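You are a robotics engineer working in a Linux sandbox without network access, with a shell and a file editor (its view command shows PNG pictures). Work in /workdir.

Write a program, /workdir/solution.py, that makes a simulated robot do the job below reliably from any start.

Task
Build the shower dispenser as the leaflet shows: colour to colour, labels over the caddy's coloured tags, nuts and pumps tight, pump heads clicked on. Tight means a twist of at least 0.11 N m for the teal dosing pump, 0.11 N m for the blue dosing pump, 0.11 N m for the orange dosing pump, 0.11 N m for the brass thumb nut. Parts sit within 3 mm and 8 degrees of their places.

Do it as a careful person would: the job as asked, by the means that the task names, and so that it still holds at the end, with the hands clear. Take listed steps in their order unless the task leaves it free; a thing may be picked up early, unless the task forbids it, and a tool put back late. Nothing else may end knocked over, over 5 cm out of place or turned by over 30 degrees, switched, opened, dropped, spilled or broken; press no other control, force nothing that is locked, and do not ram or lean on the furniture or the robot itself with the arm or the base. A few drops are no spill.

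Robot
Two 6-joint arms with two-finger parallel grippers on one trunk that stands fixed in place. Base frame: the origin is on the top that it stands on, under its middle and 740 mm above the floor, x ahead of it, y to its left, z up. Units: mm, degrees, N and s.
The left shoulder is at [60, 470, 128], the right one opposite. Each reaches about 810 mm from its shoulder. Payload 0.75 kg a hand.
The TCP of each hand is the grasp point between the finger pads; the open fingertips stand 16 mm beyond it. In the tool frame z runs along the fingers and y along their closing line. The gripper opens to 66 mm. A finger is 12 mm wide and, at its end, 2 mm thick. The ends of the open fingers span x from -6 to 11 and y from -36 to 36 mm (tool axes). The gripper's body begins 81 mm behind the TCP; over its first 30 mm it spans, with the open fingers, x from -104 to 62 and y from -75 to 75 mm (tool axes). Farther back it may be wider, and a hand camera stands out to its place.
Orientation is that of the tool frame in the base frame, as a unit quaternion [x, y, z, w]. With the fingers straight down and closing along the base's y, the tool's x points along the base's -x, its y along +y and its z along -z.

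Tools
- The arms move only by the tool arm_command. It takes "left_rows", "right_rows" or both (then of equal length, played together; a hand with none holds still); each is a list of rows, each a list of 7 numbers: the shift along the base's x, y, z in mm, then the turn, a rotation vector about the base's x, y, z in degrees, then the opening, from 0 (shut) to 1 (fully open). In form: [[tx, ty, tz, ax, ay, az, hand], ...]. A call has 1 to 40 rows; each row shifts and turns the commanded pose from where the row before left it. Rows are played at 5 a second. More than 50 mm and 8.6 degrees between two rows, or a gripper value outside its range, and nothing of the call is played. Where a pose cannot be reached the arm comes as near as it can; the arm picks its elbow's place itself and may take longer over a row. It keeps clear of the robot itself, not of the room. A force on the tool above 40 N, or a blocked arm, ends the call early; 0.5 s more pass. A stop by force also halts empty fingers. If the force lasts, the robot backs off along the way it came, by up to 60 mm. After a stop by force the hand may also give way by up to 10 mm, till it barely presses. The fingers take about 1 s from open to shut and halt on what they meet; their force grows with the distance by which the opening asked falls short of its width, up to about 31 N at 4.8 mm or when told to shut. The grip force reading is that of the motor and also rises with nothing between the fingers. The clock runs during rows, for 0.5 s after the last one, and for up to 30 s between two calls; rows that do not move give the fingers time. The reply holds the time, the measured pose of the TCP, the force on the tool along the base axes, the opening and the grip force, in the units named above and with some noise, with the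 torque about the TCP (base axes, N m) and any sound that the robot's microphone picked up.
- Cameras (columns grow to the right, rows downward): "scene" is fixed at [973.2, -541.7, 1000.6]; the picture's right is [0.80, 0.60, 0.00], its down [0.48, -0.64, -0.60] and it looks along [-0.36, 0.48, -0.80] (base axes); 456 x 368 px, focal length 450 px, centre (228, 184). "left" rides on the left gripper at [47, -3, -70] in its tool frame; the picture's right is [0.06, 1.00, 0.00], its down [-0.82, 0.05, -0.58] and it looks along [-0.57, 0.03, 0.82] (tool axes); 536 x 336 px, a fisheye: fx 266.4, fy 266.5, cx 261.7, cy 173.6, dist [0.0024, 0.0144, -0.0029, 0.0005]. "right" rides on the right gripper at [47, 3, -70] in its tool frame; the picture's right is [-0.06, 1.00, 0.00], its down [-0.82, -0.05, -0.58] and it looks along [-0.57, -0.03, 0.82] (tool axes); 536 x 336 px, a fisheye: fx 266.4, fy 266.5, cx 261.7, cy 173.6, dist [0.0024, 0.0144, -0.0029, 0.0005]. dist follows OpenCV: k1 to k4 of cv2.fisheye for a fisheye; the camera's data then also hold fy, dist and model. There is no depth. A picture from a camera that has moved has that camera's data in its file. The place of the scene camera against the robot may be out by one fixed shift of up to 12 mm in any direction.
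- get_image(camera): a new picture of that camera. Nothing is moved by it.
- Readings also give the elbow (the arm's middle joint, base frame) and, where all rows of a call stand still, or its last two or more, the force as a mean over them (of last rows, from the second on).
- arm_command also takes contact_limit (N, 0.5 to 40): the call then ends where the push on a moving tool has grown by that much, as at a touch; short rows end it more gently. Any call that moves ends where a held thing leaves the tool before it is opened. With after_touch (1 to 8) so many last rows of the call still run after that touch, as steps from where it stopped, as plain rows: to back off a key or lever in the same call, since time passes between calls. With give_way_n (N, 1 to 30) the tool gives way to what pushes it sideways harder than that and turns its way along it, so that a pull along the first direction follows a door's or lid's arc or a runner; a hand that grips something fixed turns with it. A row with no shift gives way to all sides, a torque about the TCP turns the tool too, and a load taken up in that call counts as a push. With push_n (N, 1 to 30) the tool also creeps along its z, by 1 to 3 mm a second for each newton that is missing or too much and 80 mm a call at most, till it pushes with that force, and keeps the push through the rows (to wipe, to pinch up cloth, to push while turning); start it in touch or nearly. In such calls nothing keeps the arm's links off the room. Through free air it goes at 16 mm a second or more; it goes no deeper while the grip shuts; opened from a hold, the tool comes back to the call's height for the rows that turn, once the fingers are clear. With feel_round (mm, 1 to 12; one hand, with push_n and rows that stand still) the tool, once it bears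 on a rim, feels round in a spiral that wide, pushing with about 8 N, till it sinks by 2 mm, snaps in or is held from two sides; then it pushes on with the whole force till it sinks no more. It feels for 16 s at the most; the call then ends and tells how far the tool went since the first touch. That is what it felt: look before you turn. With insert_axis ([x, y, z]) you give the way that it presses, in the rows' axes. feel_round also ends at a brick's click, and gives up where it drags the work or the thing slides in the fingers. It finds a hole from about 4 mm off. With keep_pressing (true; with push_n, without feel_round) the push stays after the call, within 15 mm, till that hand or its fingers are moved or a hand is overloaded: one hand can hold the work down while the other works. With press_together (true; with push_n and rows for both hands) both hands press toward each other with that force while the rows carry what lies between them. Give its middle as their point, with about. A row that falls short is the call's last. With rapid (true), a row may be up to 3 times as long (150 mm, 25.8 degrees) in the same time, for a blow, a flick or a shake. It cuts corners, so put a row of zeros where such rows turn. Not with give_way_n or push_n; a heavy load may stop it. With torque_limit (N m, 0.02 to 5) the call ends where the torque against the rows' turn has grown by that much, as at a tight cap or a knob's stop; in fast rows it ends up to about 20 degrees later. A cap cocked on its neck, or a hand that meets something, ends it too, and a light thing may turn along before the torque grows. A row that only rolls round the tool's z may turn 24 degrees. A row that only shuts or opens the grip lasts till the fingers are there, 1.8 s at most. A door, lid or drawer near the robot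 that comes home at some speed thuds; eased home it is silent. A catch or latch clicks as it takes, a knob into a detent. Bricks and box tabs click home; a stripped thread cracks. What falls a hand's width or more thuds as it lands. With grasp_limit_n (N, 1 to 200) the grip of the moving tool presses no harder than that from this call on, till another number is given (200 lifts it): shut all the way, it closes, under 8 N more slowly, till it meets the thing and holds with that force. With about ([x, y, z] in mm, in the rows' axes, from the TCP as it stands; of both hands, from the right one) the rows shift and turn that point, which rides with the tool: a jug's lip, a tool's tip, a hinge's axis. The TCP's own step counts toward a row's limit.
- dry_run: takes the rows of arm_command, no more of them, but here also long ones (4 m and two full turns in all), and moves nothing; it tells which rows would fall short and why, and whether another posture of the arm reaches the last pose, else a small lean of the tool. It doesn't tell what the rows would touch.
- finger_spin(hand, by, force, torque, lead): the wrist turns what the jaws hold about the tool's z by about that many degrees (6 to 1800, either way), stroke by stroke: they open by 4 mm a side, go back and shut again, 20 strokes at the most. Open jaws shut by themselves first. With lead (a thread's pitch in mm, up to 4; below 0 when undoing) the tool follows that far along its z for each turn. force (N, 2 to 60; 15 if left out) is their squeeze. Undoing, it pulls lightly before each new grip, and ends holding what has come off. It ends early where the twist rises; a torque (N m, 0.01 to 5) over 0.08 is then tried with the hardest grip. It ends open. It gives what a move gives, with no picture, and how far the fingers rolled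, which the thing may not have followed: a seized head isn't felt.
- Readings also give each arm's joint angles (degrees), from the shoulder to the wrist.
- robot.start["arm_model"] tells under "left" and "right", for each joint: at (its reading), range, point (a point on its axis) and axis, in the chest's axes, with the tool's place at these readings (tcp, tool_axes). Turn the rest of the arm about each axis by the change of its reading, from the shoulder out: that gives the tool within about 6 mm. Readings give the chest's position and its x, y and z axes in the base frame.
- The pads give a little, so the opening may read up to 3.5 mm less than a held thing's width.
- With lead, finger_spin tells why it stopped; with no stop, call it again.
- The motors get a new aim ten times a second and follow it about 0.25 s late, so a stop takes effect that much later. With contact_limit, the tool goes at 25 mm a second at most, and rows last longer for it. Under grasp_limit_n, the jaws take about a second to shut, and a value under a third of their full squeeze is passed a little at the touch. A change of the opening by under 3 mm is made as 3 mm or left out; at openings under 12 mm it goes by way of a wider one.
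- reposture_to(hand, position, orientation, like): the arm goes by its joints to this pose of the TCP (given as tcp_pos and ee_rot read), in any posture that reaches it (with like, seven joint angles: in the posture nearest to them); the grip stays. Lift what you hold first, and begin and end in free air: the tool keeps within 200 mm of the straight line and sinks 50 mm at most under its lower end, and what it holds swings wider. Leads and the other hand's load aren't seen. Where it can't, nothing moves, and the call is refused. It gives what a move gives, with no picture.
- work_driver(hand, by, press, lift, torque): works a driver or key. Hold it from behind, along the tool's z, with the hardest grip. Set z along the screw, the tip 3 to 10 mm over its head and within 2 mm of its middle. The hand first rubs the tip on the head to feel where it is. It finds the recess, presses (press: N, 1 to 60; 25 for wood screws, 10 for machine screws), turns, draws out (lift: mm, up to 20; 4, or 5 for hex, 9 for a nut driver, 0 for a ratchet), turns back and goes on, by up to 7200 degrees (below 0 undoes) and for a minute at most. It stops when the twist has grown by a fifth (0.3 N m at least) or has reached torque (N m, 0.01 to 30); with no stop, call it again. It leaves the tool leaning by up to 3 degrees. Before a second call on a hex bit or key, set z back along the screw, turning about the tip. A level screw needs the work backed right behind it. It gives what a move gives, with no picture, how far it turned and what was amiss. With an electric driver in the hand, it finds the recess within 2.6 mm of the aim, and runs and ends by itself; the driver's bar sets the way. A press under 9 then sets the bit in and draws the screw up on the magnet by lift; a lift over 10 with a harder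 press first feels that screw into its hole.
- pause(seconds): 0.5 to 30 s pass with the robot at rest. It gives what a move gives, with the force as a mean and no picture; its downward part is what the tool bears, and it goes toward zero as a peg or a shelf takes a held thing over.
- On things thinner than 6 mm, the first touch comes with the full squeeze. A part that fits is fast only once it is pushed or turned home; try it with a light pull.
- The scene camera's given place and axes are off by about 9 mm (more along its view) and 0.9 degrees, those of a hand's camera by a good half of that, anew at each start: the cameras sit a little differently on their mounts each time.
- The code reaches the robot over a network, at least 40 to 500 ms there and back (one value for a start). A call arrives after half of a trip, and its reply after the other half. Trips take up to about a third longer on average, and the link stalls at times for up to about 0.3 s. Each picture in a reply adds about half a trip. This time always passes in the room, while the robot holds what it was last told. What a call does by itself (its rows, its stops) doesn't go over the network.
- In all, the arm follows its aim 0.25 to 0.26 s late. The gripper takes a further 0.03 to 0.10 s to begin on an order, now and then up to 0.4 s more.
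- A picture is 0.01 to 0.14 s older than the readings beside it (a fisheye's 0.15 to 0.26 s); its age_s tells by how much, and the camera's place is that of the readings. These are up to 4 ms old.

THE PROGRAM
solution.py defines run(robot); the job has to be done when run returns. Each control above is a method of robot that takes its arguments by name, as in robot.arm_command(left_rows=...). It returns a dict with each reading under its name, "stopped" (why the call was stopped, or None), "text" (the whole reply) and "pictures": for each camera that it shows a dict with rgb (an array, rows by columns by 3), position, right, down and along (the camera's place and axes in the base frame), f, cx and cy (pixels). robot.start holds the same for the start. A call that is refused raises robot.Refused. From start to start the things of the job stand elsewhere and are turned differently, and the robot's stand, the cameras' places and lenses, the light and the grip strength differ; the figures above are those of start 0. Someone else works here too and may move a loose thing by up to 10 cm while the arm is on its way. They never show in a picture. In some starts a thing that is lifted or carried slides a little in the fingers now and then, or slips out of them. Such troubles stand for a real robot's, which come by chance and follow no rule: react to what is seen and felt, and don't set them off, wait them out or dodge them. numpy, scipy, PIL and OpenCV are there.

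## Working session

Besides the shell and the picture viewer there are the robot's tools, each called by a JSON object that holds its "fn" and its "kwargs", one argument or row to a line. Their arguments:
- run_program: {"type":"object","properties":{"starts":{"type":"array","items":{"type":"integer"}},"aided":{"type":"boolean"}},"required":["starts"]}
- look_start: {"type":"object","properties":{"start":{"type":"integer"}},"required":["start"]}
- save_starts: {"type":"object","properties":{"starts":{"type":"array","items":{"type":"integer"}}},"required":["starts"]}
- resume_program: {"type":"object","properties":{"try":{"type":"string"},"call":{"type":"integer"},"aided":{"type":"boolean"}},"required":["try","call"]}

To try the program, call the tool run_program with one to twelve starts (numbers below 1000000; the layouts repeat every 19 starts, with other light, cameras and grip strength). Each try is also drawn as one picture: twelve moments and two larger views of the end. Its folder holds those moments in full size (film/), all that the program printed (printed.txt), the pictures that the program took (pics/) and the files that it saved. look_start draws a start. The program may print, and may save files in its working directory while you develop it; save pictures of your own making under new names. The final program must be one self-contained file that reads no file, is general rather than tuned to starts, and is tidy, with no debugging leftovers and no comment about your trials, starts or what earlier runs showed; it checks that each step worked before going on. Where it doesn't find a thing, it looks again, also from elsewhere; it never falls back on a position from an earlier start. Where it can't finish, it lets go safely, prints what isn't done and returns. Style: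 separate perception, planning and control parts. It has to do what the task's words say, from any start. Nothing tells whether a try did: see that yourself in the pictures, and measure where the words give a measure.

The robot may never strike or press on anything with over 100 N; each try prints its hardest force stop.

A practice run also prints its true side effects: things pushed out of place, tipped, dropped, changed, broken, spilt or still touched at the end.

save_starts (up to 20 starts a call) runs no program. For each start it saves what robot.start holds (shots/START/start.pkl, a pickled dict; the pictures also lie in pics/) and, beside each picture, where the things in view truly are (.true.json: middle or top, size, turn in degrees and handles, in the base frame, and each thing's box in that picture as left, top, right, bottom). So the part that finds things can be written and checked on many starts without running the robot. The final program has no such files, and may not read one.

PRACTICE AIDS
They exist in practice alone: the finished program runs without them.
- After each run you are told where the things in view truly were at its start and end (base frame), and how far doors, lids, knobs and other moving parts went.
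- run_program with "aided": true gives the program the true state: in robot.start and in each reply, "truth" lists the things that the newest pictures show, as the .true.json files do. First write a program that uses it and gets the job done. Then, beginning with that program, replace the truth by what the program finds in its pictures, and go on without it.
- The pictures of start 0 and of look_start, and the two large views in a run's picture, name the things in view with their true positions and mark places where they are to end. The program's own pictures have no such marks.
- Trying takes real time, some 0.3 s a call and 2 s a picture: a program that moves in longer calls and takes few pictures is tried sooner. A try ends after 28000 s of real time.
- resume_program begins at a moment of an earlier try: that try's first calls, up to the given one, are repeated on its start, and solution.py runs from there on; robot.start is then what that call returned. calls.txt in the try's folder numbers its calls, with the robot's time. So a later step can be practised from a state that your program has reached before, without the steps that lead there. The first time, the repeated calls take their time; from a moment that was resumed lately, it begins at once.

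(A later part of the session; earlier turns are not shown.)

```bash
cd /workdir/dev; cat control.py grasp.py
```

```text
from grasp import *
# ======================================================================================
# Control
# ======================================================================================


class Arm:
    """Moves one arm to true poses. A joint comes to rest short of its aim by its friction, and sags under weight,
    so the aim is led by that much; slack is where in its band of friction each joint stands now, and strain how far
    the aim has run on beyond that."""

    FRICTION = np.array([0.3, 0.7, 0.45, 0.08, 0.06, 0.24])
    SAG = np.array([0.0, 0.18, 0.15, 0.7, 0.9, 0.0])
    GIVE = np.array([0.36, 0.36, 0.3, 1.4, 1.8, 0.0])
    LEAST_STEP = np.array([0.25, 0.25, 0.4, 0.0, 0.0, 0.0])

    def __init__(self, robot, side):
        self.robot, self.side, self.heard = robot, side, ""
        self.model = ArmModel(side, inv(self.read(robot.start)) @ View(robot.start["pictures"][side]).given)
        self.slack, self.strain, self.opening = np.zeros(6), np.zeros(6), FULL_OPENING
        self.load = self.grip = self.taken = None

    def read(self, reply):
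        side = self.side
        T = pose(Rotation.from_quat(reply[f"{side}_ee_rot"]).as_matrix(), reply[f"{side}_tcp_pos"])
        self.q = joints_near(side, T, np.delete(reply[f"{side}_joint angles"], 2))
        self.width, self.force = reply[f"{side}_gripper_width"], np.array(reply[f"{side}_force"])
        self.twist = -T[:3, 2] @ reply[f"{side}_wrist_torque"]
        self.heard += "".join(line for line in reply["text"].splitlines() if line.startswith("heard"))
        return T

    def tool(self):
        return self.model.tool(self.q)

    def aim(self, q, slack):
        return fk(self.side, q - self.SAG * weight_torques(self.side, q) + slack)

    def play(self, steps, most_turn=8.5, **options):
        """Plays steps of the commanded pose, and returns why they were stopped, if so."""
        rows = []
        for step in steps:
            pieces = math.ceil(max(length(step[:3]) / 49, length(step[3:]) / most_turn, 1))
            rows += [[*(step / pieces).tolist(), self.opening / FULL_OPENING]] * pieces
        for first in range(0, len(rows), 40):
            reply = self.robot.arm_command(**{f"{self.side}_rows": rows[first:first + 40]}, **options)
            self.read(reply)
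            if reply["stopped"]:
                self.slack, self.strain = np.zeros(6), np.zeros(6)
                return reply["stopped"]
        return None

    def paced(self, way, pace):
        """Joint angles, row by row, along a way; no row is longer than pace, and the ends are eased."""
        dense = [self.q]
        for q in way:
            dense += list(np.linspace(dense[-1], q, 2 + int(np.abs(q - dense[-1]).max() / 3))[1:])
        steps = [step_between(fk(self.side, a), fk(self.side, b)) for a, b in zip(dense, dense[1:])]
        effort = np.cumsum([0] + [max(length(s[:3]) / pace, length(s[3:]) / min(pace, 7.5), 1e-6) for s in steps])
        marks = np.cumsum([1.0] if effort[-1] < 0.4 else [0.6] + [1.0] * int(effort[-1]) + [0.5, 0.2])
        return np.array([np.interp(marks / marks[-1] * effort[-1], effort, joint) for joint in np.array(dense).T]).T

    def follow(self, way, pace=40.0, touch=None):
        """Goes through joint waypoints. With touch (N), it stops at such a push and tells whether it did."""
        aims, slack, last, run = [self.aim(self.q, self.slack)], self.slack, self.q, np.zeros(6)
        for k, q in enumerate(self.paced(way, pace)):
            move = q - last
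            run = np.where(move * run < 0, 0, run) + move
            slack = np.where(np.abs(run) > 0.05 + 0.3 * self.LEAST_STEP, np.sign(run) * self.FRICTION, slack)
            aims += [self.aim(last, (self.slack + 3 * slack) / 4)] * (k == 0) + [self.aim(q, slack)]
            last = q
        steps = [step_between(a, b) for a, b in zip(aims, aims[1:])] + [np.zeros(6)]
        stopped = self.play(steps, **({"contact_limit": touch} if touch else {}))
        if not stopped:
            self.note_lag(slack + last - self.q, run)
        elif not touch or "left the tool" in stopped:
            raise Setback(f"the {self.side} arm was stopped ({stopped})")
        return bool(stopped)

    def note_lag(self, lag, run):
        """Splits what the joints lag behind their aim, after running so far one way, into slack and strain."""
        self.slack = np.clip(lag, np.where(run > 0.6, self.FRICTION - 0.1, -self.FRICTION),
                             np.where(run < -0.6, 0.1 - self.FRICTION, self.FRICTION))
        self.strain = self.strain + lag - self.slack

    def relax(self):
        """Takes the aim back to where the tool is, after it has pressed or pulled on something."""
        step = step_between(self.aim(self.q + self.strain, self.slack), self.aim(self.q, self.slack))
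        self.strain = np.zeros(6)
        if length(step) > 1.5:
            self.play([step / 4] * 4 + [np.zeros(6)])

    def line(self, *poses, pace=15.0, touch=None):
        """Moves the tool along straight lines through true poses."""
        way, last = [], self.tool()
        for T in poses:
            step = step_between(last, T)
            count = 1 + int(max(length(step[:3]) / 12, length(step[3:]) / 4))
            way += [self.model.joints_for(stepped(last, step * (k + 1) / count)) for k in range(count)]
            last = T
        if any(q is None for q in way):
            raise Setback(f"the {self.side} arm cannot reach along that line")
        return self.follow(way, pace, touch)

    def shift(self, step, **options):
        return self.line(shifted(self.tool(), step), **options)

    def settle(self, T, point=(0, 0, 0), tolerance=0.7, span=50.0, rounds=3):
        """Brings a point of the tool, and what lies within span of it, over the place that it has in the pose T: for
        some rounds with all joints and then, as the large ones cannot take very small steps, with the wrist alone. It
        lets be when something holds the wrist back."""
        goal, before = self.model.joints_for(T), self.strain
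        for k in range(rounds + 6):
            now = self.tool()
            miss, turn = apply(T, point) - apply(now, point), step_between(now, T)[3:]
            coarse = k < rounds and goal is not None and (abs(miss[2]) > 3 or length(turn[:2]) > 1.2 or length(miss[:2]) > 3.5)
            if not coarse and max(length(miss[:2]), span * math.radians(abs(turn[2]))) < tolerance * (1 + 0.08 * k):
                break
            q = np.where(np.abs(goal - self.q) > self.LEAST_STEP, goal, self.q) if coarse else self.q.copy()
            then = self.model.tool(q)
            left = np.r_[(apply(T, point) - apply(then, point))[:2], step_between(then, T)[5]]
            q += (1.0 if coarse else 0.75) * self.wrist_steps(q, point) @ left
            self.follow([q], 8.0)
            if np.abs(self.strain - before)[3:5].max() > 0.8:
                note("held back", self.strain - before)  #D
                self.relax()
                break
        self.strain = np.zeros(6)
        self.tries = k  #D

    def wrist_steps(self, q, point):
        """The steps of the joints, of which only the wrist's move, for a level shift of a point and a turn about the upright."""
        J = jacobian(self.side, q, point)[[0, 1, 5]] * (0, 0, 0, 1, 1, 1)
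        return np.linalg.solve(J.T @ J + 0.03 * np.eye(6), J.T)

    def play_aims(self, aims):
        stopped = self.play([step_between(a, b) for a, b in zip(aims, aims[1:])] + [np.zeros(6)])
        if stopped:
            raise Setback(f"the {self.side} arm was stopped ({stopped})")

    def stir(self, depth, radius, swing, point):
        """Goes down by depth. While a point of the tool that has caught can only press lightly, the wrist takes it
        round a growing spiral and swings it to and fro."""
        goal, wrist = self.model.joints_for(shifted(self.tool(), -depth * Z)), self.wrist_steps(self.q, point)
        if goal is None:
            raise Setback(f"the {self.side} arm cannot reach that pose")
        slack = np.where(np.abs(goal - self.q) > 0.3 * self.LEAST_STEP + 0.05, np.sign(goal - self.q) * self.FRICTION, self.slack)
        aims = [self.aim(self.q, self.slack)]
        for k in range(1, 40):
            share = np.interp(k, (0, 3, 33, 39), (0, 0.1, min(1, 6 / depth), 1))
            size = np.interp(k, (2, 8, 32, 37), (0, 0.4, 1, 0))
            sway = size * np.array([radius * math.cos(0.85 * k), radius * math.sin(0.85 * k), swing * math.sin(1.35 * k)])
            aims.append(self.aim(self.q + share * (goal - self.q) + wrist @ sway, slack))
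        self.play_aims(aims)
        self.note_lag(slack + goal - self.q, np.zeros(6))

    def push(self, most, farthest, point):
        """Leans down on a point of the tool, harder and harder, till a snap is heard, or the force (N) or the depth is
        reached. Each joint is aimed on by as much as it will give, so that the tool stays straight."""
        per_newton = -self.GIVE * np.degrees(jacobian(self.side, self.q, point)[2]) / 1000
        q, start, force = self.q + self.strain, self.tool(), 0.0
        while force < most and "snap" not in self.heard and self.force[2] < 33 and start[2, 3] - self.tool()[2, 3] < farthest:
            self.play_aims([self.aim(q + (force + more) * per_newton, self.slack) for more in (0, 1.5, 3)])
            force += 3
        self.strain = q + force * per_newton - self.q
        note("pushed", force, self.force, self.heard, step_between(start, self.tool()))  #D

    def set_fingers(self, opening):
        self.opening = float(np.clip(opening, 0, FULL_OPENING))
        self.play([np.zeros(6)] * 2)

    def roll(self, angle, pace=20.0, **options):
        """Turns the tool about its own axis, clockwise as seen from behind."""
        axis = self.aim(self.q, self.slack)[:3, 2]
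        return self.play([np.r_[0, 0, 0, angle * axis], np.zeros(6)], pace, **options)
from plan import *
# ======================================================================================
# Planning: grasps and places
# ======================================================================================

STAND_OFF, SET_DOWN_RISE = 55.0, 25.0

# The tool's pose in the part's frame, and the part's width there.
Grasp = collections.namedtuple("Grasp", "G width")
# Who takes a part and how, the opening to come with, and the shifts that draw it clear.
Hold = collections.namedtuple("Hold", "arm grasp opening way_out")


def backed(T, distance):
    return T @ pose(p=-distance * Z)


def grasps(kind, T, floor):
    """(cost, grasp) for the ways in which the fingers can hold a part that lies at T."""
    for grip in kind.grips:
        tool = T @ grip.G
        tilt, roll = math.degrees(math.acos(np.clip(-tool[2, 2], -1, 1))), math.degrees(math.asin(min(abs(tool[2, 1]), 1)))
        if tilt > 75 or roll > 35:
            continue
        back = 0.0
        for frame, lowest, opening in ((grip.G, grip.lowest, grip.width), (tool, floor + 2.5, grip.width + 9)):
            fingers = moved(frame, finger_spheres(round(opening)))
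            back = max(back, (lowest - (fingers[:, 2] - fingers[:, 3]).min()) / max(-frame[2, 2], 0.05))
        if back <= 11:
            yield grip.cost + (tilt / 20) ** 2 + (roll / 10) ** 2 + (back / 6) ** 3, Grasp(backed(grip.G, back), grip.width)


def access(arm, room, T, width):
    """The cost of coming to a grasp, or leaving it, along the fingers, and the opening to do it with."""
    def tightness(opening):
        q = arm.model.rough_joints(T)
        if room.arm_gap(arm.side, q, T, opening) < 0.3:
            return NEVER, opening
        gap = min(room.hand_gap(shifted(backed(T, back), 5 * Z), opening) for back in (0, 15, 35, STAND_OFF))
        return (NEVER if gap < 2 else 3 * max(0.0, min(6.5, (opening - width) / 2 - 1) - gap)), opening

    extra = 0.5 * reach_cost(arm, backed(T, STAND_OFF))
    return cheapest([(extra + cost, min(width + margin, FULL_OPENING)) for cost, margin in ((0, 16), (6, 9))], tightness)


def way_out(arm, room, T, grasp, shape):
    """The cost of drawing a grasped part clear of its surroundings till it can go straight up, and the shifts."""
    load = moved(inv(grasp.G), shape_spheres(shape))

    def gap(shift):
        return min(room.hand_gap(shifted(T, shift), grasp.width), room.gap(moved(shifted(T, shift), load)))

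    def scraping(way):
        corners, start, gone = [np.zeros(3), *way, way[-1] + 100 * Z], gap(np.zeros(3)), 0.0
        for a, b in zip(corners, corners[1:]):
            count = 1 + int(length(b - a) / 12)
            for shift in np.linspace(a, b, count + 1)[1:]:
                gone += length(b - a) / count
                if gap(shift) < min(start + 0.15 * gone, 5) - 1:
                    return NEVER, way
        return 0.5 * max(reach_cost(arm, shifted(T, shift)) for shift in way), way

    behind = azimuth(-T[:3, 2]) if T[2, 2] > -0.98 else azimuth(SHOULDER[arm.side] - T[:3, 3])
    ways = [(0, [22 * Z])] + [(4 + far / 15 + abs(turn) / 30 + 20 / up, [up * Z, up * Z + far * rz(behind + turn) @ X])
                              for far in (35, 70, 110) for turn in (0, -40, 40, -90, 90) for up in (22, 8)]
    return cheapest(ways, scraping)


def best_target(arm, world, part, grasp, targets, rise):
    """The cost of the best of some target poses for a part that is held like this and let down from that
    height, and that pose."""
    room, eye = Room(world.placed(part)), grasp.G @ arm.model.mount()
    ahead = apply(inv(eye), -rise * Z)
    blind = 40 * bool(upright(targets[0]) and abs(ahead[1]) > 0.62 * ahead[2])
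    blind += max(0.0, 42 - np.abs(eye[:2, 3]).max()) / 3 if part.kind is BOTTLE else 0

    def crowding(T):
        tool = T @ grasp.G
        cost = access(arm, room, tool, grasp.width)[0]
        if cost < NEVER:
            gap = min(room.hand_gap(shifted(tool, up * Z), grasp.width) for up in np.linspace(10, rise, 4))
            cost += NEVER if gap < 3 else 2 * max(0.0, 10 - gap)
        return cost, T

    tools = np.array(targets) @ grasp.G
    return cheapest(zip(blind + reach_cost(arm, tools) + 0.5 * reach_cost(arm, pose(p=rise * Z) @ tools), targets), crowding)


def holds(arms, world, part, lift=None, keep_out=(), count=1000, leeway=0.0):
    """(cost, hold) for the ways to take a part from where it lies, the best first. With lift, it is to go straight
    up by that much."""
    around, with_part = (Room([*placed, *keep_out], leeway=leeway) for placed in (world.placed(part), world.placed()))

    def taking(option):
        arm, grasp = option
        coming, opening = access(arm, with_part, part.T @ grasp.G, grasp.width)
        if lift is None and coming < NEVER:
            leaving, way = way_out(arm, around, part.T @ grasp.G, grasp, part.shape)
        else:
            leaving, way = 0.5 * reach_cost(arm, shifted(part.T @ grasp.G, (lift or 0) * Z)), [(lift or 0) * Z]
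        return coming + leaving, Hold(arm, grasp, opening, way)

    return ranked([(cost + reach_cost(arm, part.T @ grasp.G), (arm, grasp))
                   for cost, grasp in grasps(part.kind, part.T, world.floor(part.heart())) for arm in arms], taking, count)


def plan_transfer(world, part, choices, targets, rise):
    """The best of some holds for taking a part to one of the targets, as (cost, (hold, target))."""
    def placing(hold):
        cost, target = best_target(hold.arm, world, part, hold.grasp, targets, rise)
        return cost, (hold, target)

    return cheapest(choices, placing)


def free_places(world, part, rest, keep_out):
    """Poses in which a part can rest like this on the bare table, well clear of everything."""
    room, spheres = Room(world.placed(part) + keep_out, -NEVER), shape_spheres(part.shape)
    poses = (world.resting(part.kind, rest, (x, y), heading) for x in range(300, 601, 50)
             for y in range(-540, 541, 45) if room.gap(np.array([(x, y, 10, 25.0)])) > 20 for heading in range(0, 360, 30))
    return [T for T in poses if room.gap(moved(T, spheres)) > 20 and apply(T, spheres[:, :3])[:, 0].max() < 650]


def distinct(options, key):
    """Of some (cost, option) pairs, the cheapest for each value of key(option)."""
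    return list({key(option): (cost, option) for cost, option in sorted(options, key=lambda pair: -pair[0])}.values())


def plan_staging(arms, world, part, choices, targets, rise, keep_out):
    """The best way to set a part down on the table, so that it can be taken on from there to one of the targets
    with another grasp, as (cost, (hold, resting pose))."""
    places = np.array(free_places(world, part, part.kind.rests[0], keep_out))

    def attitude(option):
        return option[0].side, option[1].width, *np.round(5 * (places[0] @ option[1].G)[2, :3])

    def placing(option):
        return best_target(option[0], world, part, option[1], targets, rise)[0], option

    def least(options):
        return np.min([np.full(len(places), NEVER)] + [cost + reach_cost(o[0], places @ o[1].G) for cost, o in options], axis=0)

    def both_ways(k):
        room = Room(world.placed(part) + keep_out + [(part.shape, places[k])])
        onward = cheapest([(cost + reach_cost(arm, places[k] @ grasp.G), (arm, room, places[k] @ grasp.G, grasp.width))
                           for cost, (arm, grasp) in seconds], lambda option: access(*option))[0]
        cost, plan = plan_transfer(world, part, firsts, [places[k]], SET_DOWN_RISE) if onward < NEVER else (NEVER, None)
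        return cost + onward - bound[k], plan

    options = [(cost, (arm, grasp)) for cost, grasp in grasps(part.kind, places[0], 0) for arm in arms]
    firsts = distinct(choices, attitude)
    seconds = distinct(ranked(options if part.kind.period else distinct(options, attitude), placing), attitude)
    bound = least(firsts) + least(seconds)
    far = np.linalg.norm(places[:, :2, 3] - part.T[:2, 3], axis=1)
    return cheapest(sorted(zip(bound + far / 60, range(len(places))))[:80], both_ways)


def alike(T, period):
    """The poses that serve as well as T."""
    return [T @ pose(rz(turn)) for turn in range(0, 360, period or 15)]


def screwing_pose(point, heading):
    return pose(rz(heading) @ ry(180), point)


def screwing_cost(arm, point):
    """The cost of holding the tool straight down at a point, and a little over it."""
    heading = azimuth(point - SHOULDER[arm.side])
    return sum(reach_cost(arm, screwing_pose(point + up * Z, heading)) for up in (0, 18))


def footprint_gaps(T, things):
    """How far each thing is from the footprint of the caddy at T."""
    base = Shape(5)
    base.boxes = np.array([[0, 0, 0, 133, 39.5, 400, 0]])
    room = Room([(base, T)])
    return [room.distances(apply(t.T, t.shape.points)).min() for t in things]


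def working_cost(arms, T):
    """The cost of reaching straight down to every screw and, less needful, to the pump heads, with the caddy at T."""
    def cost(x, height):
        return min(screwing_cost(arm, apply(T, (x, 0, height))) for arm in arms)

    return sum(cost(x, NECK_TOP + 8) for x in SOCKETS + STUDS) + sum(min(cost(x, NECK_TOP + 45), 40) / 2 for x in SOCKETS)


def caddy_places(arms, world):
    """(cost, pose, parts in the way) for places of the caddy at which the arms reach straight down to every screw."""
    fixed = [t for t in [world.leaflet] + world.trays if t.T is not None]
    loose = [t for t in world.things(world.caddy, *fixed) if t.seat is None]
    here, yaw, places = world.caddy.T, azimuth(world.caddy.T[:, 0]), []
    parts_side = np.sign(np.mean([t.T[1, 3] for t in world.pumps + world.heads if t.T is not None]))
    square = 90 + 180 * round((yaw - 90) / 180)
    for x, y, turn in itertools.product(range(330, 451, 8), range(-64, 65, 8), (0, -8, 8, -16, 16)):
        T = pose(rz(square + turn), (x, y, 0))
        cost = working_cost(arms, T)
        if cost < NEVER:
            gaps = footprint_gaps(T, fixed)
            cost += sum(NEVER if gap < 8 else max(0, 25 - gap) for gap in gaps)
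        if cost < NEVER:
            way = [stepped(here, s * step_between(here, T)) for s in (0.33, 0.66)]
            on_the_way = np.min([footprint_gaps(P, fixed + loose) for P in way], axis=0)
            blocking = [t for t, passing, near in zip(loose, on_the_way[len(fixed):], footprint_gaps(T, loose))
                        if passing < 12 or near < 30]
            if on_the_way[:len(fixed)].min(initial=NEVER) > 6:
                cost += 12 * len(blocking) - 0.35 * min(parts_side * y, 36) + 0.15 * abs(square + turn - yaw)
                places.append((cost, T, blocking))
    return sorted(places, key=lambda place: place[0])


def hemmed_in(arms, world, place):
    """The loose parts that will be much harder to take once the caddy stands built at that place."""
    def cost(part, keep_out):
        return min([cost for cost, _ in holds(arms, world, part, None, keep_out, 1)], default=NEVER)

    near = [part for part in world.pumps + world.heads + world.nuts
            if part.T is not None and part.seat is None and footprint_gaps(place, [part])[0] < 150]
    return [part for part in near if cost(part, world.built_at(place)) > cost(part, ()) + 20]
```

```bash
cd /workdir/dev; cat things.py plan.py room.py
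```

```text
from shapes import *
# The caddy's frame has x along its length and the tags towards -y; labels and nozzles also face their part's -y.

COLOURS = ("teal", "blue", "orange")
SOCKETS, STUDS = (-66.7, 0.0, 66.7), (-118.9, 118.9)
SOCKET_WIDTH, SOCKET_FLOOR, SOCKET_TOP = 55.2, 8.0, 27.3
BAR_SEAT, BAR_TOP, STUD_TOP, NECK_TOP = 110.0, 116.0, 128.0, 130.0
TUBE_LENGTH, STEM_TOP, TRAY_FLOOR = 86.2, 38.4, 4.0
TAG, LABEL = np.array([0, -SOCKET_WIDTH / 2, 17.5]), np.array([0, -24, 55.0])


def caddy_shape(_):
    s, wall = Shape(5), 3.0
    s.prism(rectangle(265.8, 78.6), 0, SOCKET_FLOOR, "grey", foot=False)
    for x in SOCKETS:
        for sign in (-1, 1):
            out = sign * (SOCKET_WIDTH - wall) / 2
            s.prism(rectangle(SOCKET_WIDTH, wall, 0, (x, out)), SOCKET_FLOOR, SOCKET_TOP, None)
            s.prism(rectangle(wall, SOCKET_WIDTH, 0, (x + out, 0)), SOCKET_FLOOR, SOCKET_TOP, None)
        for size, sign in ((SOCKET_WIDTH, 1), (SOCKET_WIDTH - 2 * wall, -1)):
            corners = rectangle(size, size, 0, (x, 0))
            for a, b in zip(corners, np.roll(corners, -1, 0)):
                face = sign * unit(np.cross(np.r_[b - a, 0], Z))
                s.edge(np.r_[a, SOCKET_TOP], np.r_[b, SOCKET_TOP], Z, face, "dark")
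                s.edge(np.r_[a, SOCKET_FLOOR], np.r_[b, SOCKET_FLOOR], face, -Z, "dark")
    for x in STUDS:
        s.lathe([(5.55, SOCKET_FLOOR), (5.55, BAR_SEAT)], "metal", (x, 0), foot=False)
        s.lathe([(2.3, BAR_SEAT), (2.3, STUD_TOP)], "metal", (x, 0), foot=False)
    return s.done()


def bottle_shape(paint):
    s = Shape(4)
    s.loft([(rectangle(44.2, 44.2, 6.7), 0), (rectangle(48, 48, 8.6), 1.9), (rectangle(48, 48, 8.6), 96),
            (rectangle(42.4, 42.4, 8.6), 100)], paint, corner=8.6)
    s.lathe([(12, 100), (12, 122)], paint, foot=False)
    s.ring(at_height(circle(8.5), 122), Z, "dark")
    return s.done()


def bar_shape(paint):
    s = Shape(5)
    s.prism(rectangle(263.5, 44), 0, 6, None)
    s.ring(at_height(rectangle(263.5, 44), 6), Z, paint)
    for x in SOCKETS:
        s.ring(at_height(circle(13.8, (x, 0), 24), 6), Z, paint, hole=True)
    for x in STUDS:
        s.ring(at_height(circle(4, (x, 0), 12), 6), Z, paint, hole=True)
    return s.done()


def nut_shape(paint):
    s = Shape(2.5)
    s.lathe([(11.4, 0), (12.8, 1.4), (12.8, 14.5), (11.3, 16)], paint)
    return s.done()


def pump_shape(paint):
    s = Shape(3)
    s.lathe([(16.2, 0), (16.2, 17.2), (14.8, 18.6)], paint)
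    s.lathe([(5.9, 18.6), (5.9, 29.7)], "white", foot=False)
    s.lathe([(3.4, 29.7), (3.4, STEM_TOP)], "white", foot=False)
    s.lathe([(2.15, -20.9), (6.4, -16.6), (6.4, 0)], "white", foot=False, top=False)
    s.lathe([(2.15, -TUBE_LENGTH), (2.15, -20.9)], "white", top=False)
    return s.done()


def head_shape(paint):
    s = Shape(2.5)
    s.lathe([(11.5, 0), (11.5, 16.3), (9.8, 18)], paint)
    s.prism(rectangle(7.3, 22.7, 0, (0, -20.35)), 11.2, 15.7, paint)
    return s.done()


def tray_shape(depth, rack):
    s, width, rim = Shape(10), 237.0, 4.0
    s.prism(rectangle(width, depth, 10), 0, 12.7, "grey", solid=False)
    s.prism(rectangle(width, depth), 0, TRAY_FLOOR, None)
    for sign in (-1, 1):
        s.prism(rectangle(width, rim, 0, (0, sign * (depth - rim) / 2)), 0, 13, None)
        s.prism(rectangle(rim, depth, 0, (sign * (width - rim) / 2, 0)), 0, 13, None)
        if rack:
            s.prism(rectangle(rim, 40, 0, (sign * 98, 95)), 0, 93, None)
    if rack:
        s.prism(rectangle(200, 40, 0, (0, 95)), 93, 97, "grey")
    return s.done()


def leaflet_shape(_):
    s, width, foot, top = Shape(12), 427.0, np.array([-93.0, 0.0]), np.array([57.0, 266.0])
    board = np.array([(-width / 2, *foot), (width / 2, *foot), (width / 2, *top), (-width / 2, *top)])
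    face = unit(np.cross(board[1] - board[0], board[2] - board[1]))
    for a, b, paint in zip(board, np.roll(board, -1, 0), ("grey", "grey", "white", "grey")):
        s.edge(a, b, face, unit(np.cross(b - a, face)), paint, drawn=True)
    for k in range(14):
        (y, z), back = foot + (top - foot) * k / 14, 100.0
        s.prism(rectangle(width, back - y, 0, (0, (back + y) / 2)), z, z + top[1] / 14, None)
    s.solids = s.solids[::3]
    return s.done()


PAD_MIDDLE, FINGERTIP = 2.0, np.array([3.5, 0, 16])
FINGER = np.array([
    # z, then from and to along x, then from and to along y, counted from the pad's face
    (15.4, -1.5, 8.6, 0, 1.6), (-25.6, -15.5, 16.7, 3, 20), (-45, -24, 29, 4, 33), (-81, -36, 29, 8, 50)])


@functools.lru_cache(None)
def finger_shape(opening):
    """The fingers in the tool's frame, with the edges that the hand's own camera sees against the room."""
    s = Shape(3)
    for sign in (-1, 1):
        sections = [(rectangle(x1 - x0, y1 - y0, 0, ((x0 + x1) / 2, sign * (opening + y0 + y1) / 2)), z)
                    for z, x0, x1, y0, y1 in FINGER[::-1]]
        for pair in zip(sections, sections[1:]):
            s.loft(pair, None)
        for a, b, out in (((9, 2.3, 13.8), (16.3, 19.3, -24), 1), ((7.1, 0, 15.4), (0, 0, 15.4), -1),
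                          ((-2.1, 0.15, 13.4), (-17.3, 3.74, -35.6), -1)):
            a, b = ((np.array(p) + Y * opening / 2) * (1, sign, 1) for p in (a, b))
            s.edge(a, b, -Z, out * sign * Y, "dark", drawn=True)
    return s.done()


# ======================================================================================
# The things of the job
# ======================================================================================


# A way to lie: the turn from upright, the height of the heart, the period of the outline's heading, and how likely it is.
Rest = collections.namedtuple("Rest", "turn height period odds")
# A way to take a thing: the tool's pose in its frame, its width there, the lowest place for the fingertips, and a cost.
Grip = collections.namedtuple("Grip", "G width lowest cost")
UPRIGHT, LYING, ALL_ROUND = np.eye(3), ry(-90), range(0, 360, 15)


def across(height, width, headings, lowest, cost=0, aside=0.0):
    """Grips that close across a thing's axis, with these headings of the tool and at any lean."""
    return [Grip(pose(rz(heading) @ ry(180 + lean), (0, aside, height)) @ pose(p=-PAD_MIDDLE * X), width,
                 lowest if abs(lean) <= 90 else -NEVER, cost + min(abs(lean) / 25, 3) ** 2)
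            for heading in headings for lean in range(-150, 151, 10)]


def by_the_rim(height, width, radius, cost):
    """Grips that close along a thing's axis, with the fingertips that far from it."""
    return [Grip(pose(rz(heading) @ rx(side), height * Z) @ pose(p=-FINGERTIP - radius * Z), width, -NEVER, cost)
            for heading in range(0, 360, 4) for side in (90, -90)]


class Kind:
    """What the things of one sort share. The heart is the middle of the main body and bulk its radius; period is the
    turn about z after which a part serves equally well, 0 for a round one."""

    def __init__(self, build, heart, bulk, period, rests, grips=()):
        self.build, self.heart, self.bulk, self.period = build, heart * Z, bulk, period
        self.rests, self.grips = [Rest(*rest) for rest in rests], grips


CADDY = Kind(caddy_shape, 20, 40, 180, [(UPRIGHT, 20, 180, 1)],
             [grip._replace(G=shifted(grip.G, x * X), cost=grip.cost + abs(x))
              for x in SOCKETS for grip in across(22, SOCKET_WIDTH, (0, 180), 11)])
LEAFLET = Kind(leaflet_shape, 130, 90, 360, [(UPRIGHT, 130, 360, 1)])
PARTS_TRAY = Kind(lambda _: tray_shape(266, True), 12, 90, 360, [(UPRIGHT, 12, 360, 1)])
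BOTTLE_TRAY = Kind(lambda _: tray_shape(278, False), 12, 90, 180, [(UPRIGHT, 12, 180, 1)])
BOTTLE = Kind(bottle_shape, 55, 26, 360, [(UPRIGHT, 55, 90, 1), (LYING, 24, 360, 0.9)],
              across(115, 24, ALL_ROUND, 102.5) + across(84, 48, range(0, 360, 90), 60, 8))
BAR = Kind(bar_shape, 3, 22, 180, [(UPRIGHT, 15, 180, 1), (UPRIGHT, 3, 180, 0.9)],
           across(3, 44, (0, 180), -5) + across(5, 44, (0, 180), 1.2, 25))
NUT = Kind(nut_shape, 8, 12, 0, [(UPRIGHT, 8, 0, 1), (LYING, 12.8, 180, 0.8)], across(10, 25.6, ALL_ROUND, 2.5))
PUMP = Kind(pump_shape, 9, 15, 0,
            [(ry(-88), 16.5, 360, 1)] + [(ry(tilt - 90), z, 360, 0.9) for tilt, z in ((14, 26), (20, 18), (-10, 17))],
            across(9.5, 32.4, ALL_ROUND, -3) + by_the_rim(9.3, 18.6, 8.5, 20) + across(-11.5, 12.8, ALL_ROUND, -NEVER, 16)
            + across(32, 9, ALL_ROUND, -NEVER, 35) + across(-40, 4.3, ALL_ROUND, -NEVER, 30)
            + across(-72, 4.3, ALL_ROUND, -NEVER, 40))
HEAD = Kind(head_shape, 9, 11, 360,
            [(UPRIGHT, 9, 360, 1), (rx(180), 9, 360, 0.8)] + [(LYING @ rz(roll), 11.5, 360, 0.8) for roll in (-14, 194)],
            across(11.5, 23, [side + off for side in (90, 270) for off in range(-30, 31, 15)], 3)
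            + across(13.5, 43.2, (0, 180), 3, 22, -10.1))
PART_KINDS = (BOTTLE, BAR, NUT, PUMP, HEAD)


class Thing:
    """A thing and where it was last seen (T). Once it is fitted: where it sits in the caddy's frame (seat), how it is
    turned there (swivel), how far it has been screwed down (turned), and whether it is tight or has clicked on (fast)."""

    def __init__(self, name, kind, paint=None):
        self.name, self.kind, self.paint, self.shape = name, kind, paint, kind.build(paint)
        self.T = self.seat = None
        self.proof, self.seen = 0.0, []
        self.label_read = self.fast = self.done = self.needs_regrasp = False
        self.swivel, self.turned, self.setbacks = 0.0, 0.0, 0

    def heart(self):
        return apply(self.T, self.kind.heart)


class World:
    def __init__(self):
        self.caddy, self.leaflet = Thing("caddy", CADDY), Thing("leaflet", LEAFLET)
        self.trays = [Thing("parts tray", PARTS_TRAY), Thing("bottle tray", BOTTLE_TRAY)]
        self.bottles = [Thing(f"{c} bottle", BOTTLE, c) for c in COLOURS]
        self.bar = Thing("locking bar", BAR, "metal")
        self.nuts = [Thing(f"{which} nut", NUT, "brass") for which in ("first", "second")]
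        self.pumps = [Thing(f"{c} pump", PUMP, c) for c in COLOURS]
        self.heads = [Thing(f"{c} pump head", HEAD, c) for c in COLOURS]
        self.parts = self.bottles + [self.bar] + self.pumps + self.heads + self.nuts
        self.socket = {}

    def things(self, *without):
        every = [self.caddy, self.leaflet] + self.trays + self.parts
        return [t for t in every if t.T is not None and t not in without]

    def placed(self, *without):
        return [(t.shape, t.T) for t in self.things(*without)]

    def fitted(self):
        return [t for t in self.parts if t.seat is not None]

    def assembly(self):
        """The shape of the caddy with all that is fitted to it."""
        whole = Shape(5)
        whole.add(self.caddy.shape, np.zeros(3))
        for part in self.fitted():
            whole.add(part.shape, part.seat)
        return whole.done()

    def built_at(self, T):
        """The placed shapes of a caddy that stands at T with the bottles and the bar on it."""
        return [(self.caddy.shape, T), (self.bar.shape, T @ pose(p=BAR_SEAT * Z))] + [
            (bottle.shape, T @ pose(p=(x, 0, SOCKET_FLOOR))) for bottle, x in zip(self.bottles, SOCKETS)]

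    def seat(self, part, seat):
        part.seat, part.T = np.array(seat, float), self.caddy.T @ pose(p=seat)

    def put_caddy(self, T):
        self.caddy.T = T
        for part in self.fitted():
            self.seat(part, part.seat)

    def floor(self, point):
        """The height of what lies under a point: the table, a tray, the caddy's base or the fitted bar."""
        surfaces = [(tray, TRAY_FLOOR) for tray in self.trays] + [(self.caddy, SOCKET_FLOOR)]
        surfaces += [(self.bar, BAR_TOP)] * bool(self.bar.seat is not None and point[2] > BAR_TOP)
        return max([0.0] + [height for t, height in surfaces if t.T is not None
                            and np.all(np.abs(apply(inv(t.T), point)[:2]) < t.shape.boxes[0, 3:5])])

    def resting(self, kind, rest, point, heading):
        """The pose of a thing that lies in this way with its heart over the point."""
        floor = self.floor(np.r_[point, 0][:3]) if kind in PART_KINDS else 0.0
        return pose(rz(heading) @ rest.turn, (point[0], point[1], floor + rest.height)) @ pose(p=-kind.heart)

    def taken(self, point, margin):
        """Whether a point lies in the main body of a part that has been found."""
        return any(np.all(np.abs(apply(inv(t.T), point) - t.shape.boxes[0, :3]) < t.shape.boxes[0, 3:6] + margin)
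                   for t in self.parts if t.T is not None)
from eyes import *
# ======================================================================================
# Planning: postures, routes and viewpoints
# ======================================================================================


def reach_cost(arm, T):
    """For a tool pose, or a stack of them: a cost for coming near the ends of the joints' ranges or the stretched
    arm, and for a wrist that is nearly straight or bent back."""
    q = arm.model.rough_joints(T)
    low, high = np.array([-150, -90, 42, -65, 30, -145]), np.array([150, 62, 155, 65, 105, 145])
    strain = np.maximum(np.maximum(low - q, q - high), 0).clip(max=45) @ (1, 1, 0.7, 0.2, 0.6, 0.4)
    return np.where(within_limits(q, 5), strain, NEVER)[()]


def ranked(options, surcharge, count=1000):
    """The best few of some (cost, option) pairs, as (cost, detail), once surcharge(option), which is dear to work
    out, has added its (cost, detail) to them."""
    best = []
    for cost, option in sorted(options, key=lambda pair: pair[0]):
        if cost >= (best[-1][0] if len(best) == count else NEVER):
            break
        extra, detail = surcharge(option)
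        if cost + extra < NEVER:
            best = sorted(best + [(cost + extra, detail)], key=lambda pair: pair[0])[:count]
    return best


def cheapest(options, surcharge):
    return (ranked(options, surcharge, 1) or [(NEVER, None)])[0]


def rises(arm, q):
    """Ways up from a posture, as (cost, waypoints). Where the arm runs out of reach, it leans the tool outward or
    draws it in."""
    T, ways = arm.model.tool(q), [(0, [q])]
    outward = unit((T[:3, 3] - SHOULDER[arm.side]) * (1, 1, 0))
    for give in (np.r_[0, 0, 0, 3 * np.cross(outward, Z)], np.r_[-10 * outward, 0, 0, 0]):
        way, given = [q], 0
        for height in range(30, 241, 30):
            for given in range(given, 16):
                higher = arm.model.rough_joints(stepped(shifted(T, height * Z), given * give))
                if within_limits(higher, 2) and higher[2] > min(q[2], 32) - 3:
                    break
            if not within_limits(higher) or np.abs(higher - way[-1]).max() > 40:
                break
            way = way + [higher]
            if height in (30, 60, 120, 180, 240) and (given or give[3:].any()):
                ways.append((height + 4 * given, way))
    return ways + [(100 + 9 * angle, [q, q - angle * np.eye(6)[1]]) for angle in (13, 24, 36) if q[1] - angle > -85]


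def route(arm, room, goal):
    """Joint waypoints that take the arm, with its load, clear of the room to the goal."""
    def measure(q):
        T = arm.model.tool(q)
        load = room.gap(moved(T @ arm.grip, shape_spheres(arm.load.shape))) if arm.load else room.FAR
        return min(room.arm_gap(arm.side, q, T, max(arm.width, arm.opening)), load), T[:3, 3]

    ends = [measure(arm.q), measure(goal)]

    @functools.lru_cache(None)
    def shortfall(a, b):
        worst = 0.0
        for q in np.linspace(a, b, 2 + int((np.abs(np.subtract(a, b)) / (2, 2, 3, 5, 4, 8)).max())):
            gap, place = measure(q)
            worst = max(worst, min([18] + [g - 1 + 0.15 * length(place - p) for g, p in ends]) - gap)
            if worst > 10:
                return NEVER
        return worst

    def danger(way):
        worst = 0.0
        for a, b in zip(way, way[1:]):
            worst = max(worst, shortfall(tuple(a), tuple(b)) if worst < NEVER else worst)
        return 60 * worst, way[1:]

    ups, downs = rises(arm, arm.q), rises(arm, goal)
    _, way = cheapest([(c + d, up + down[::-1]) for c, up in ups for d, down in downs], danger)
    if way is None:
        raise Setback(f"no clear way for the {arm.side} arm")
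    return way


def looking_at(arm, target, distance, outward, sideways, roll, aside=0.0):
    """The tool's pose, with these leans (away from the shoulder, and across) and this roll, in which the camera
    sees a target just over the fingertips, or that many degrees to the side."""
    R = rz(azimuth(target - SHOULDER[arm.side])) @ ry(-outward) @ rx(sideways) @ ry(180) @ rz(roll)
    return pose(R, target - R @ apply(arm.model.mount(), distance * unit(ry(aside) @ (0, -0.27, 1))))


def best_stand(arm, room, options):
    """The best of some (cost, tool pose) pairs that is clear of the room, as (cost, joint angles)."""
    def crowding(T):
        q = arm.model.rough_joints(T)
        return (0 if q[4] > 0 and room.arm_gap(arm.side, q, T, FULL_OPENING) > 20 else NEVER), q

    return cheapest([(cost + 0.3 * reach_cost(arm, T), T) for cost, T in options], crowding)


def viewpoint(arm, room, target, distance, outward, sideways, roll):
    """Joint angles from which the camera sees a target as nearly as may be in the wanted way; None if there are none."""
    return best_stand(arm, room, [(abs(more) + farther / 3, looking_at(arm, target, distance + farther, outward + more, sideways, roll))
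                                  for more in (0, 8, 16, 24, 34, 45, -10, -20) for farther in (0, 40, 90)])[1]


def vantage(arms, world, subject, target, direction, distance):
    """An arm and joint angles from which its camera has a free sight of a target on the subject, from about this
    direction. None if there are none."""
    room, others, best = Room(world.placed()), world.placed(subject), (NEVER, None, None)
    near = [(shape, inv(T)) for shape, T in others if length(apply(T, shape.middle) - target) < shape.radius + distance]
    points = target + 12 * np.array([X, -X, Y, -Y, Z])
    for arm in arms:
        options = []
        for posture in itertools.product((-15, 0, 15, 30, 50), range(-40, 41, 20), range(-150, 151, 30), (-35, 0, 35)):
            T = looking_at(arm, target, distance, *posture)
            eye = apply(T, arm.model.mount()[:3, 3])
            off = angle_between(eye - target, direction)
            if off < 50 and reach_cost(arm, T) < NEVER:
                hidden = sum(shape.hides(apply(back, eye), apply(back, points)).sum() for shape, back in near)
                options.append((off + 0.1 * abs(posture[3]) + 12 * hidden, T))
        best = min(best, (*best_stand(arm, room, options), arm), key=lambda option: option[0])
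    return None if best[0] == NEVER else (best[2], best[1])


def lookouts(arm, world, view, hover, points):
    """A few tool poses near the hover from which the camera, past fingers and load, sees most of what lies round
    these points of the caddy."""
    whole, room = world.assembly(), Room(world.placed(arm.load))
    load = [(arm.load.shape, inv(arm.model.mount()) @ arm.grip)]
    worth = sum(np.exp(-np.linalg.norm(whole.points - point, axis=1) / 25) + 0.03 for point in points)

    def crowding(T):
        gap = min(room.hand_gap(T, arm.width), room.gap(moved(T @ arm.grip, shape_spheres(arm.load.shape))))
        return (0 if gap > 7 else NEVER), T

    options = []
    for far, heading, up in itertools.product((20, 40, 60), range(0, 360, 30), (0, 25, 50)):
        T = shifted(hover, far * rz(heading) @ X + up * Z)
        if reach_cost(arm, T) < NEVER:
            index = visible_edges(view, whole, inv(T @ arm.model.mount()) @ world.caddy.T, load)[0]
            options.append((math.hypot(far, up) / 50 + reach_cost(arm, T) / 40 - math.log(worth[index].sum() + 0.01), T))
    return [T for _, T in ranked(options, crowding, 3)]
from things import *
# ======================================================================================
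# Clearance
# ======================================================================================

BODY = np.array(
    [(x, y, -103, 22) for x in (-23, 23) for y in (-53, -27, 0, 27, 53)]
    + [(x, y, -84, 3) for x in (-42, 0, 42) for y in (-72, -36, 36, 72)]
    + [(47, 0, -76, 18), (42, 0, -105, 22), (0, 0, -145, 45), (0, 0, -200, 48), (-55, 0, -103, 22)]
    + [(-82, y, z, 22) for y in (-6, 6) for z in (-103, -120)] + [(-100, y, -85, 4) for y in (-21, 21)], float)


@functools.lru_cache(None)
def finger_spheres(opening):
    """Small spheres (centre and radius, tool frame) over the surface of the fingers."""
    spheres = []
    for z in (15.5, 10, 4, -4, -14, -26, -40, -55, -70):
        x0, x1, y0, y1 = (np.interp(-z, -FINGER[:, 0], FINGER[:, k]) for k in (1, 2, 3, 4))
        radius = np.interp(z, (-70, 0, 16), (4, 1, 0.5))
        spheres += [(x, sign * (opening / 2 + y), z, radius) for sign in (-1, 1) for x in np.linspace(x0 - 1, x1 + 1, 3)
                    for y in (y0 + radius, y1)]
    return np.array(spheres)


@functools.lru_cache(None)
def shape_spheres(shape):
    _, first = np.unique(np.round(shape.points / 9), axis=0, return_index=True)
    return np.c_[shape.points[first], np.ones(len(first))]


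def moved(T, spheres):
    return np.c_[apply(T, spheres[:, :3]), spheres[:, 3]]


class Room:
    """The table and some placed shapes, to keep clear of, or to brush by no more than the leeway."""

    FAR = 25.0

    def __init__(self, placed, table=0.0, leeway=0.0):
        boxes = np.array([box for shape, _ in placed for box in shape.boxes]).reshape(-1, 7)
        frames = np.array([T for shape, T in placed for _ in shape.boxes]).reshape(-1, 4, 4)
        self.axes = frames[:, :3, :3]
        self.centres = (self.axes @ boxes[:, :3, None])[..., 0] + frames[:, :3, 3]
        self.half, self.corner, self.table, self.leeway = boxes[:, 3:6], boxes[:, 6:], table, leeway

    def distances(self, points, near=slice(None)):
        """Distance of each point (columns) from each box (rows)."""
        out = np.abs((points - self.centres[near, None]) @ self.axes[near]) - self.half[near, None]
        corner = self.corner[near]
        a, b = out[..., 0] + corner, out[..., 1] + corner
        flat = np.hypot(np.maximum(a, 0), np.maximum(b, 0)) + np.minimum(np.maximum(a, b), 0) - corner
        return np.hypot(np.maximum(flat, 0), np.maximum(out[..., 2], 0)) + np.minimum(np.maximum(flat, out[..., 2]), 0)

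    def gap(self, spheres):
        points, radii = spheres[:, :3], spheres[:, 3]
        middle = points.mean(0)
        near = self.distances(middle[None])[:, 0] < (np.linalg.norm(points - middle, axis=1) + radii).max() + self.FAR
        least = min(self.FAR, (points[:, 2] - radii).min() - self.table)
        return self.leeway + (min(least, (self.distances(points, near) - radii).min()) if near.any() else least)

    def hand_gap(self, T, opening):
        return min(self.gap(moved(T, finger_spheres(round(opening)))), self.gap(moved(T, BODY)) - 3)

    def arm_gap(self, side, q, T, opening):
        """Clearance of the hand and the forearm, from the room and from each other."""
        elbow, wrist = chain(side, q)[2][2:4]
        forearm = np.c_[np.linspace(wrist, elbow, 7), np.full(7, 42.0)]
        block = np.linalg.norm(forearm[1:, :3] - apply(T, (-82, 0, -120)), axis=1).min() - 60
        return min(self.hand_gap(T, opening), self.gap(forearm), block)
```

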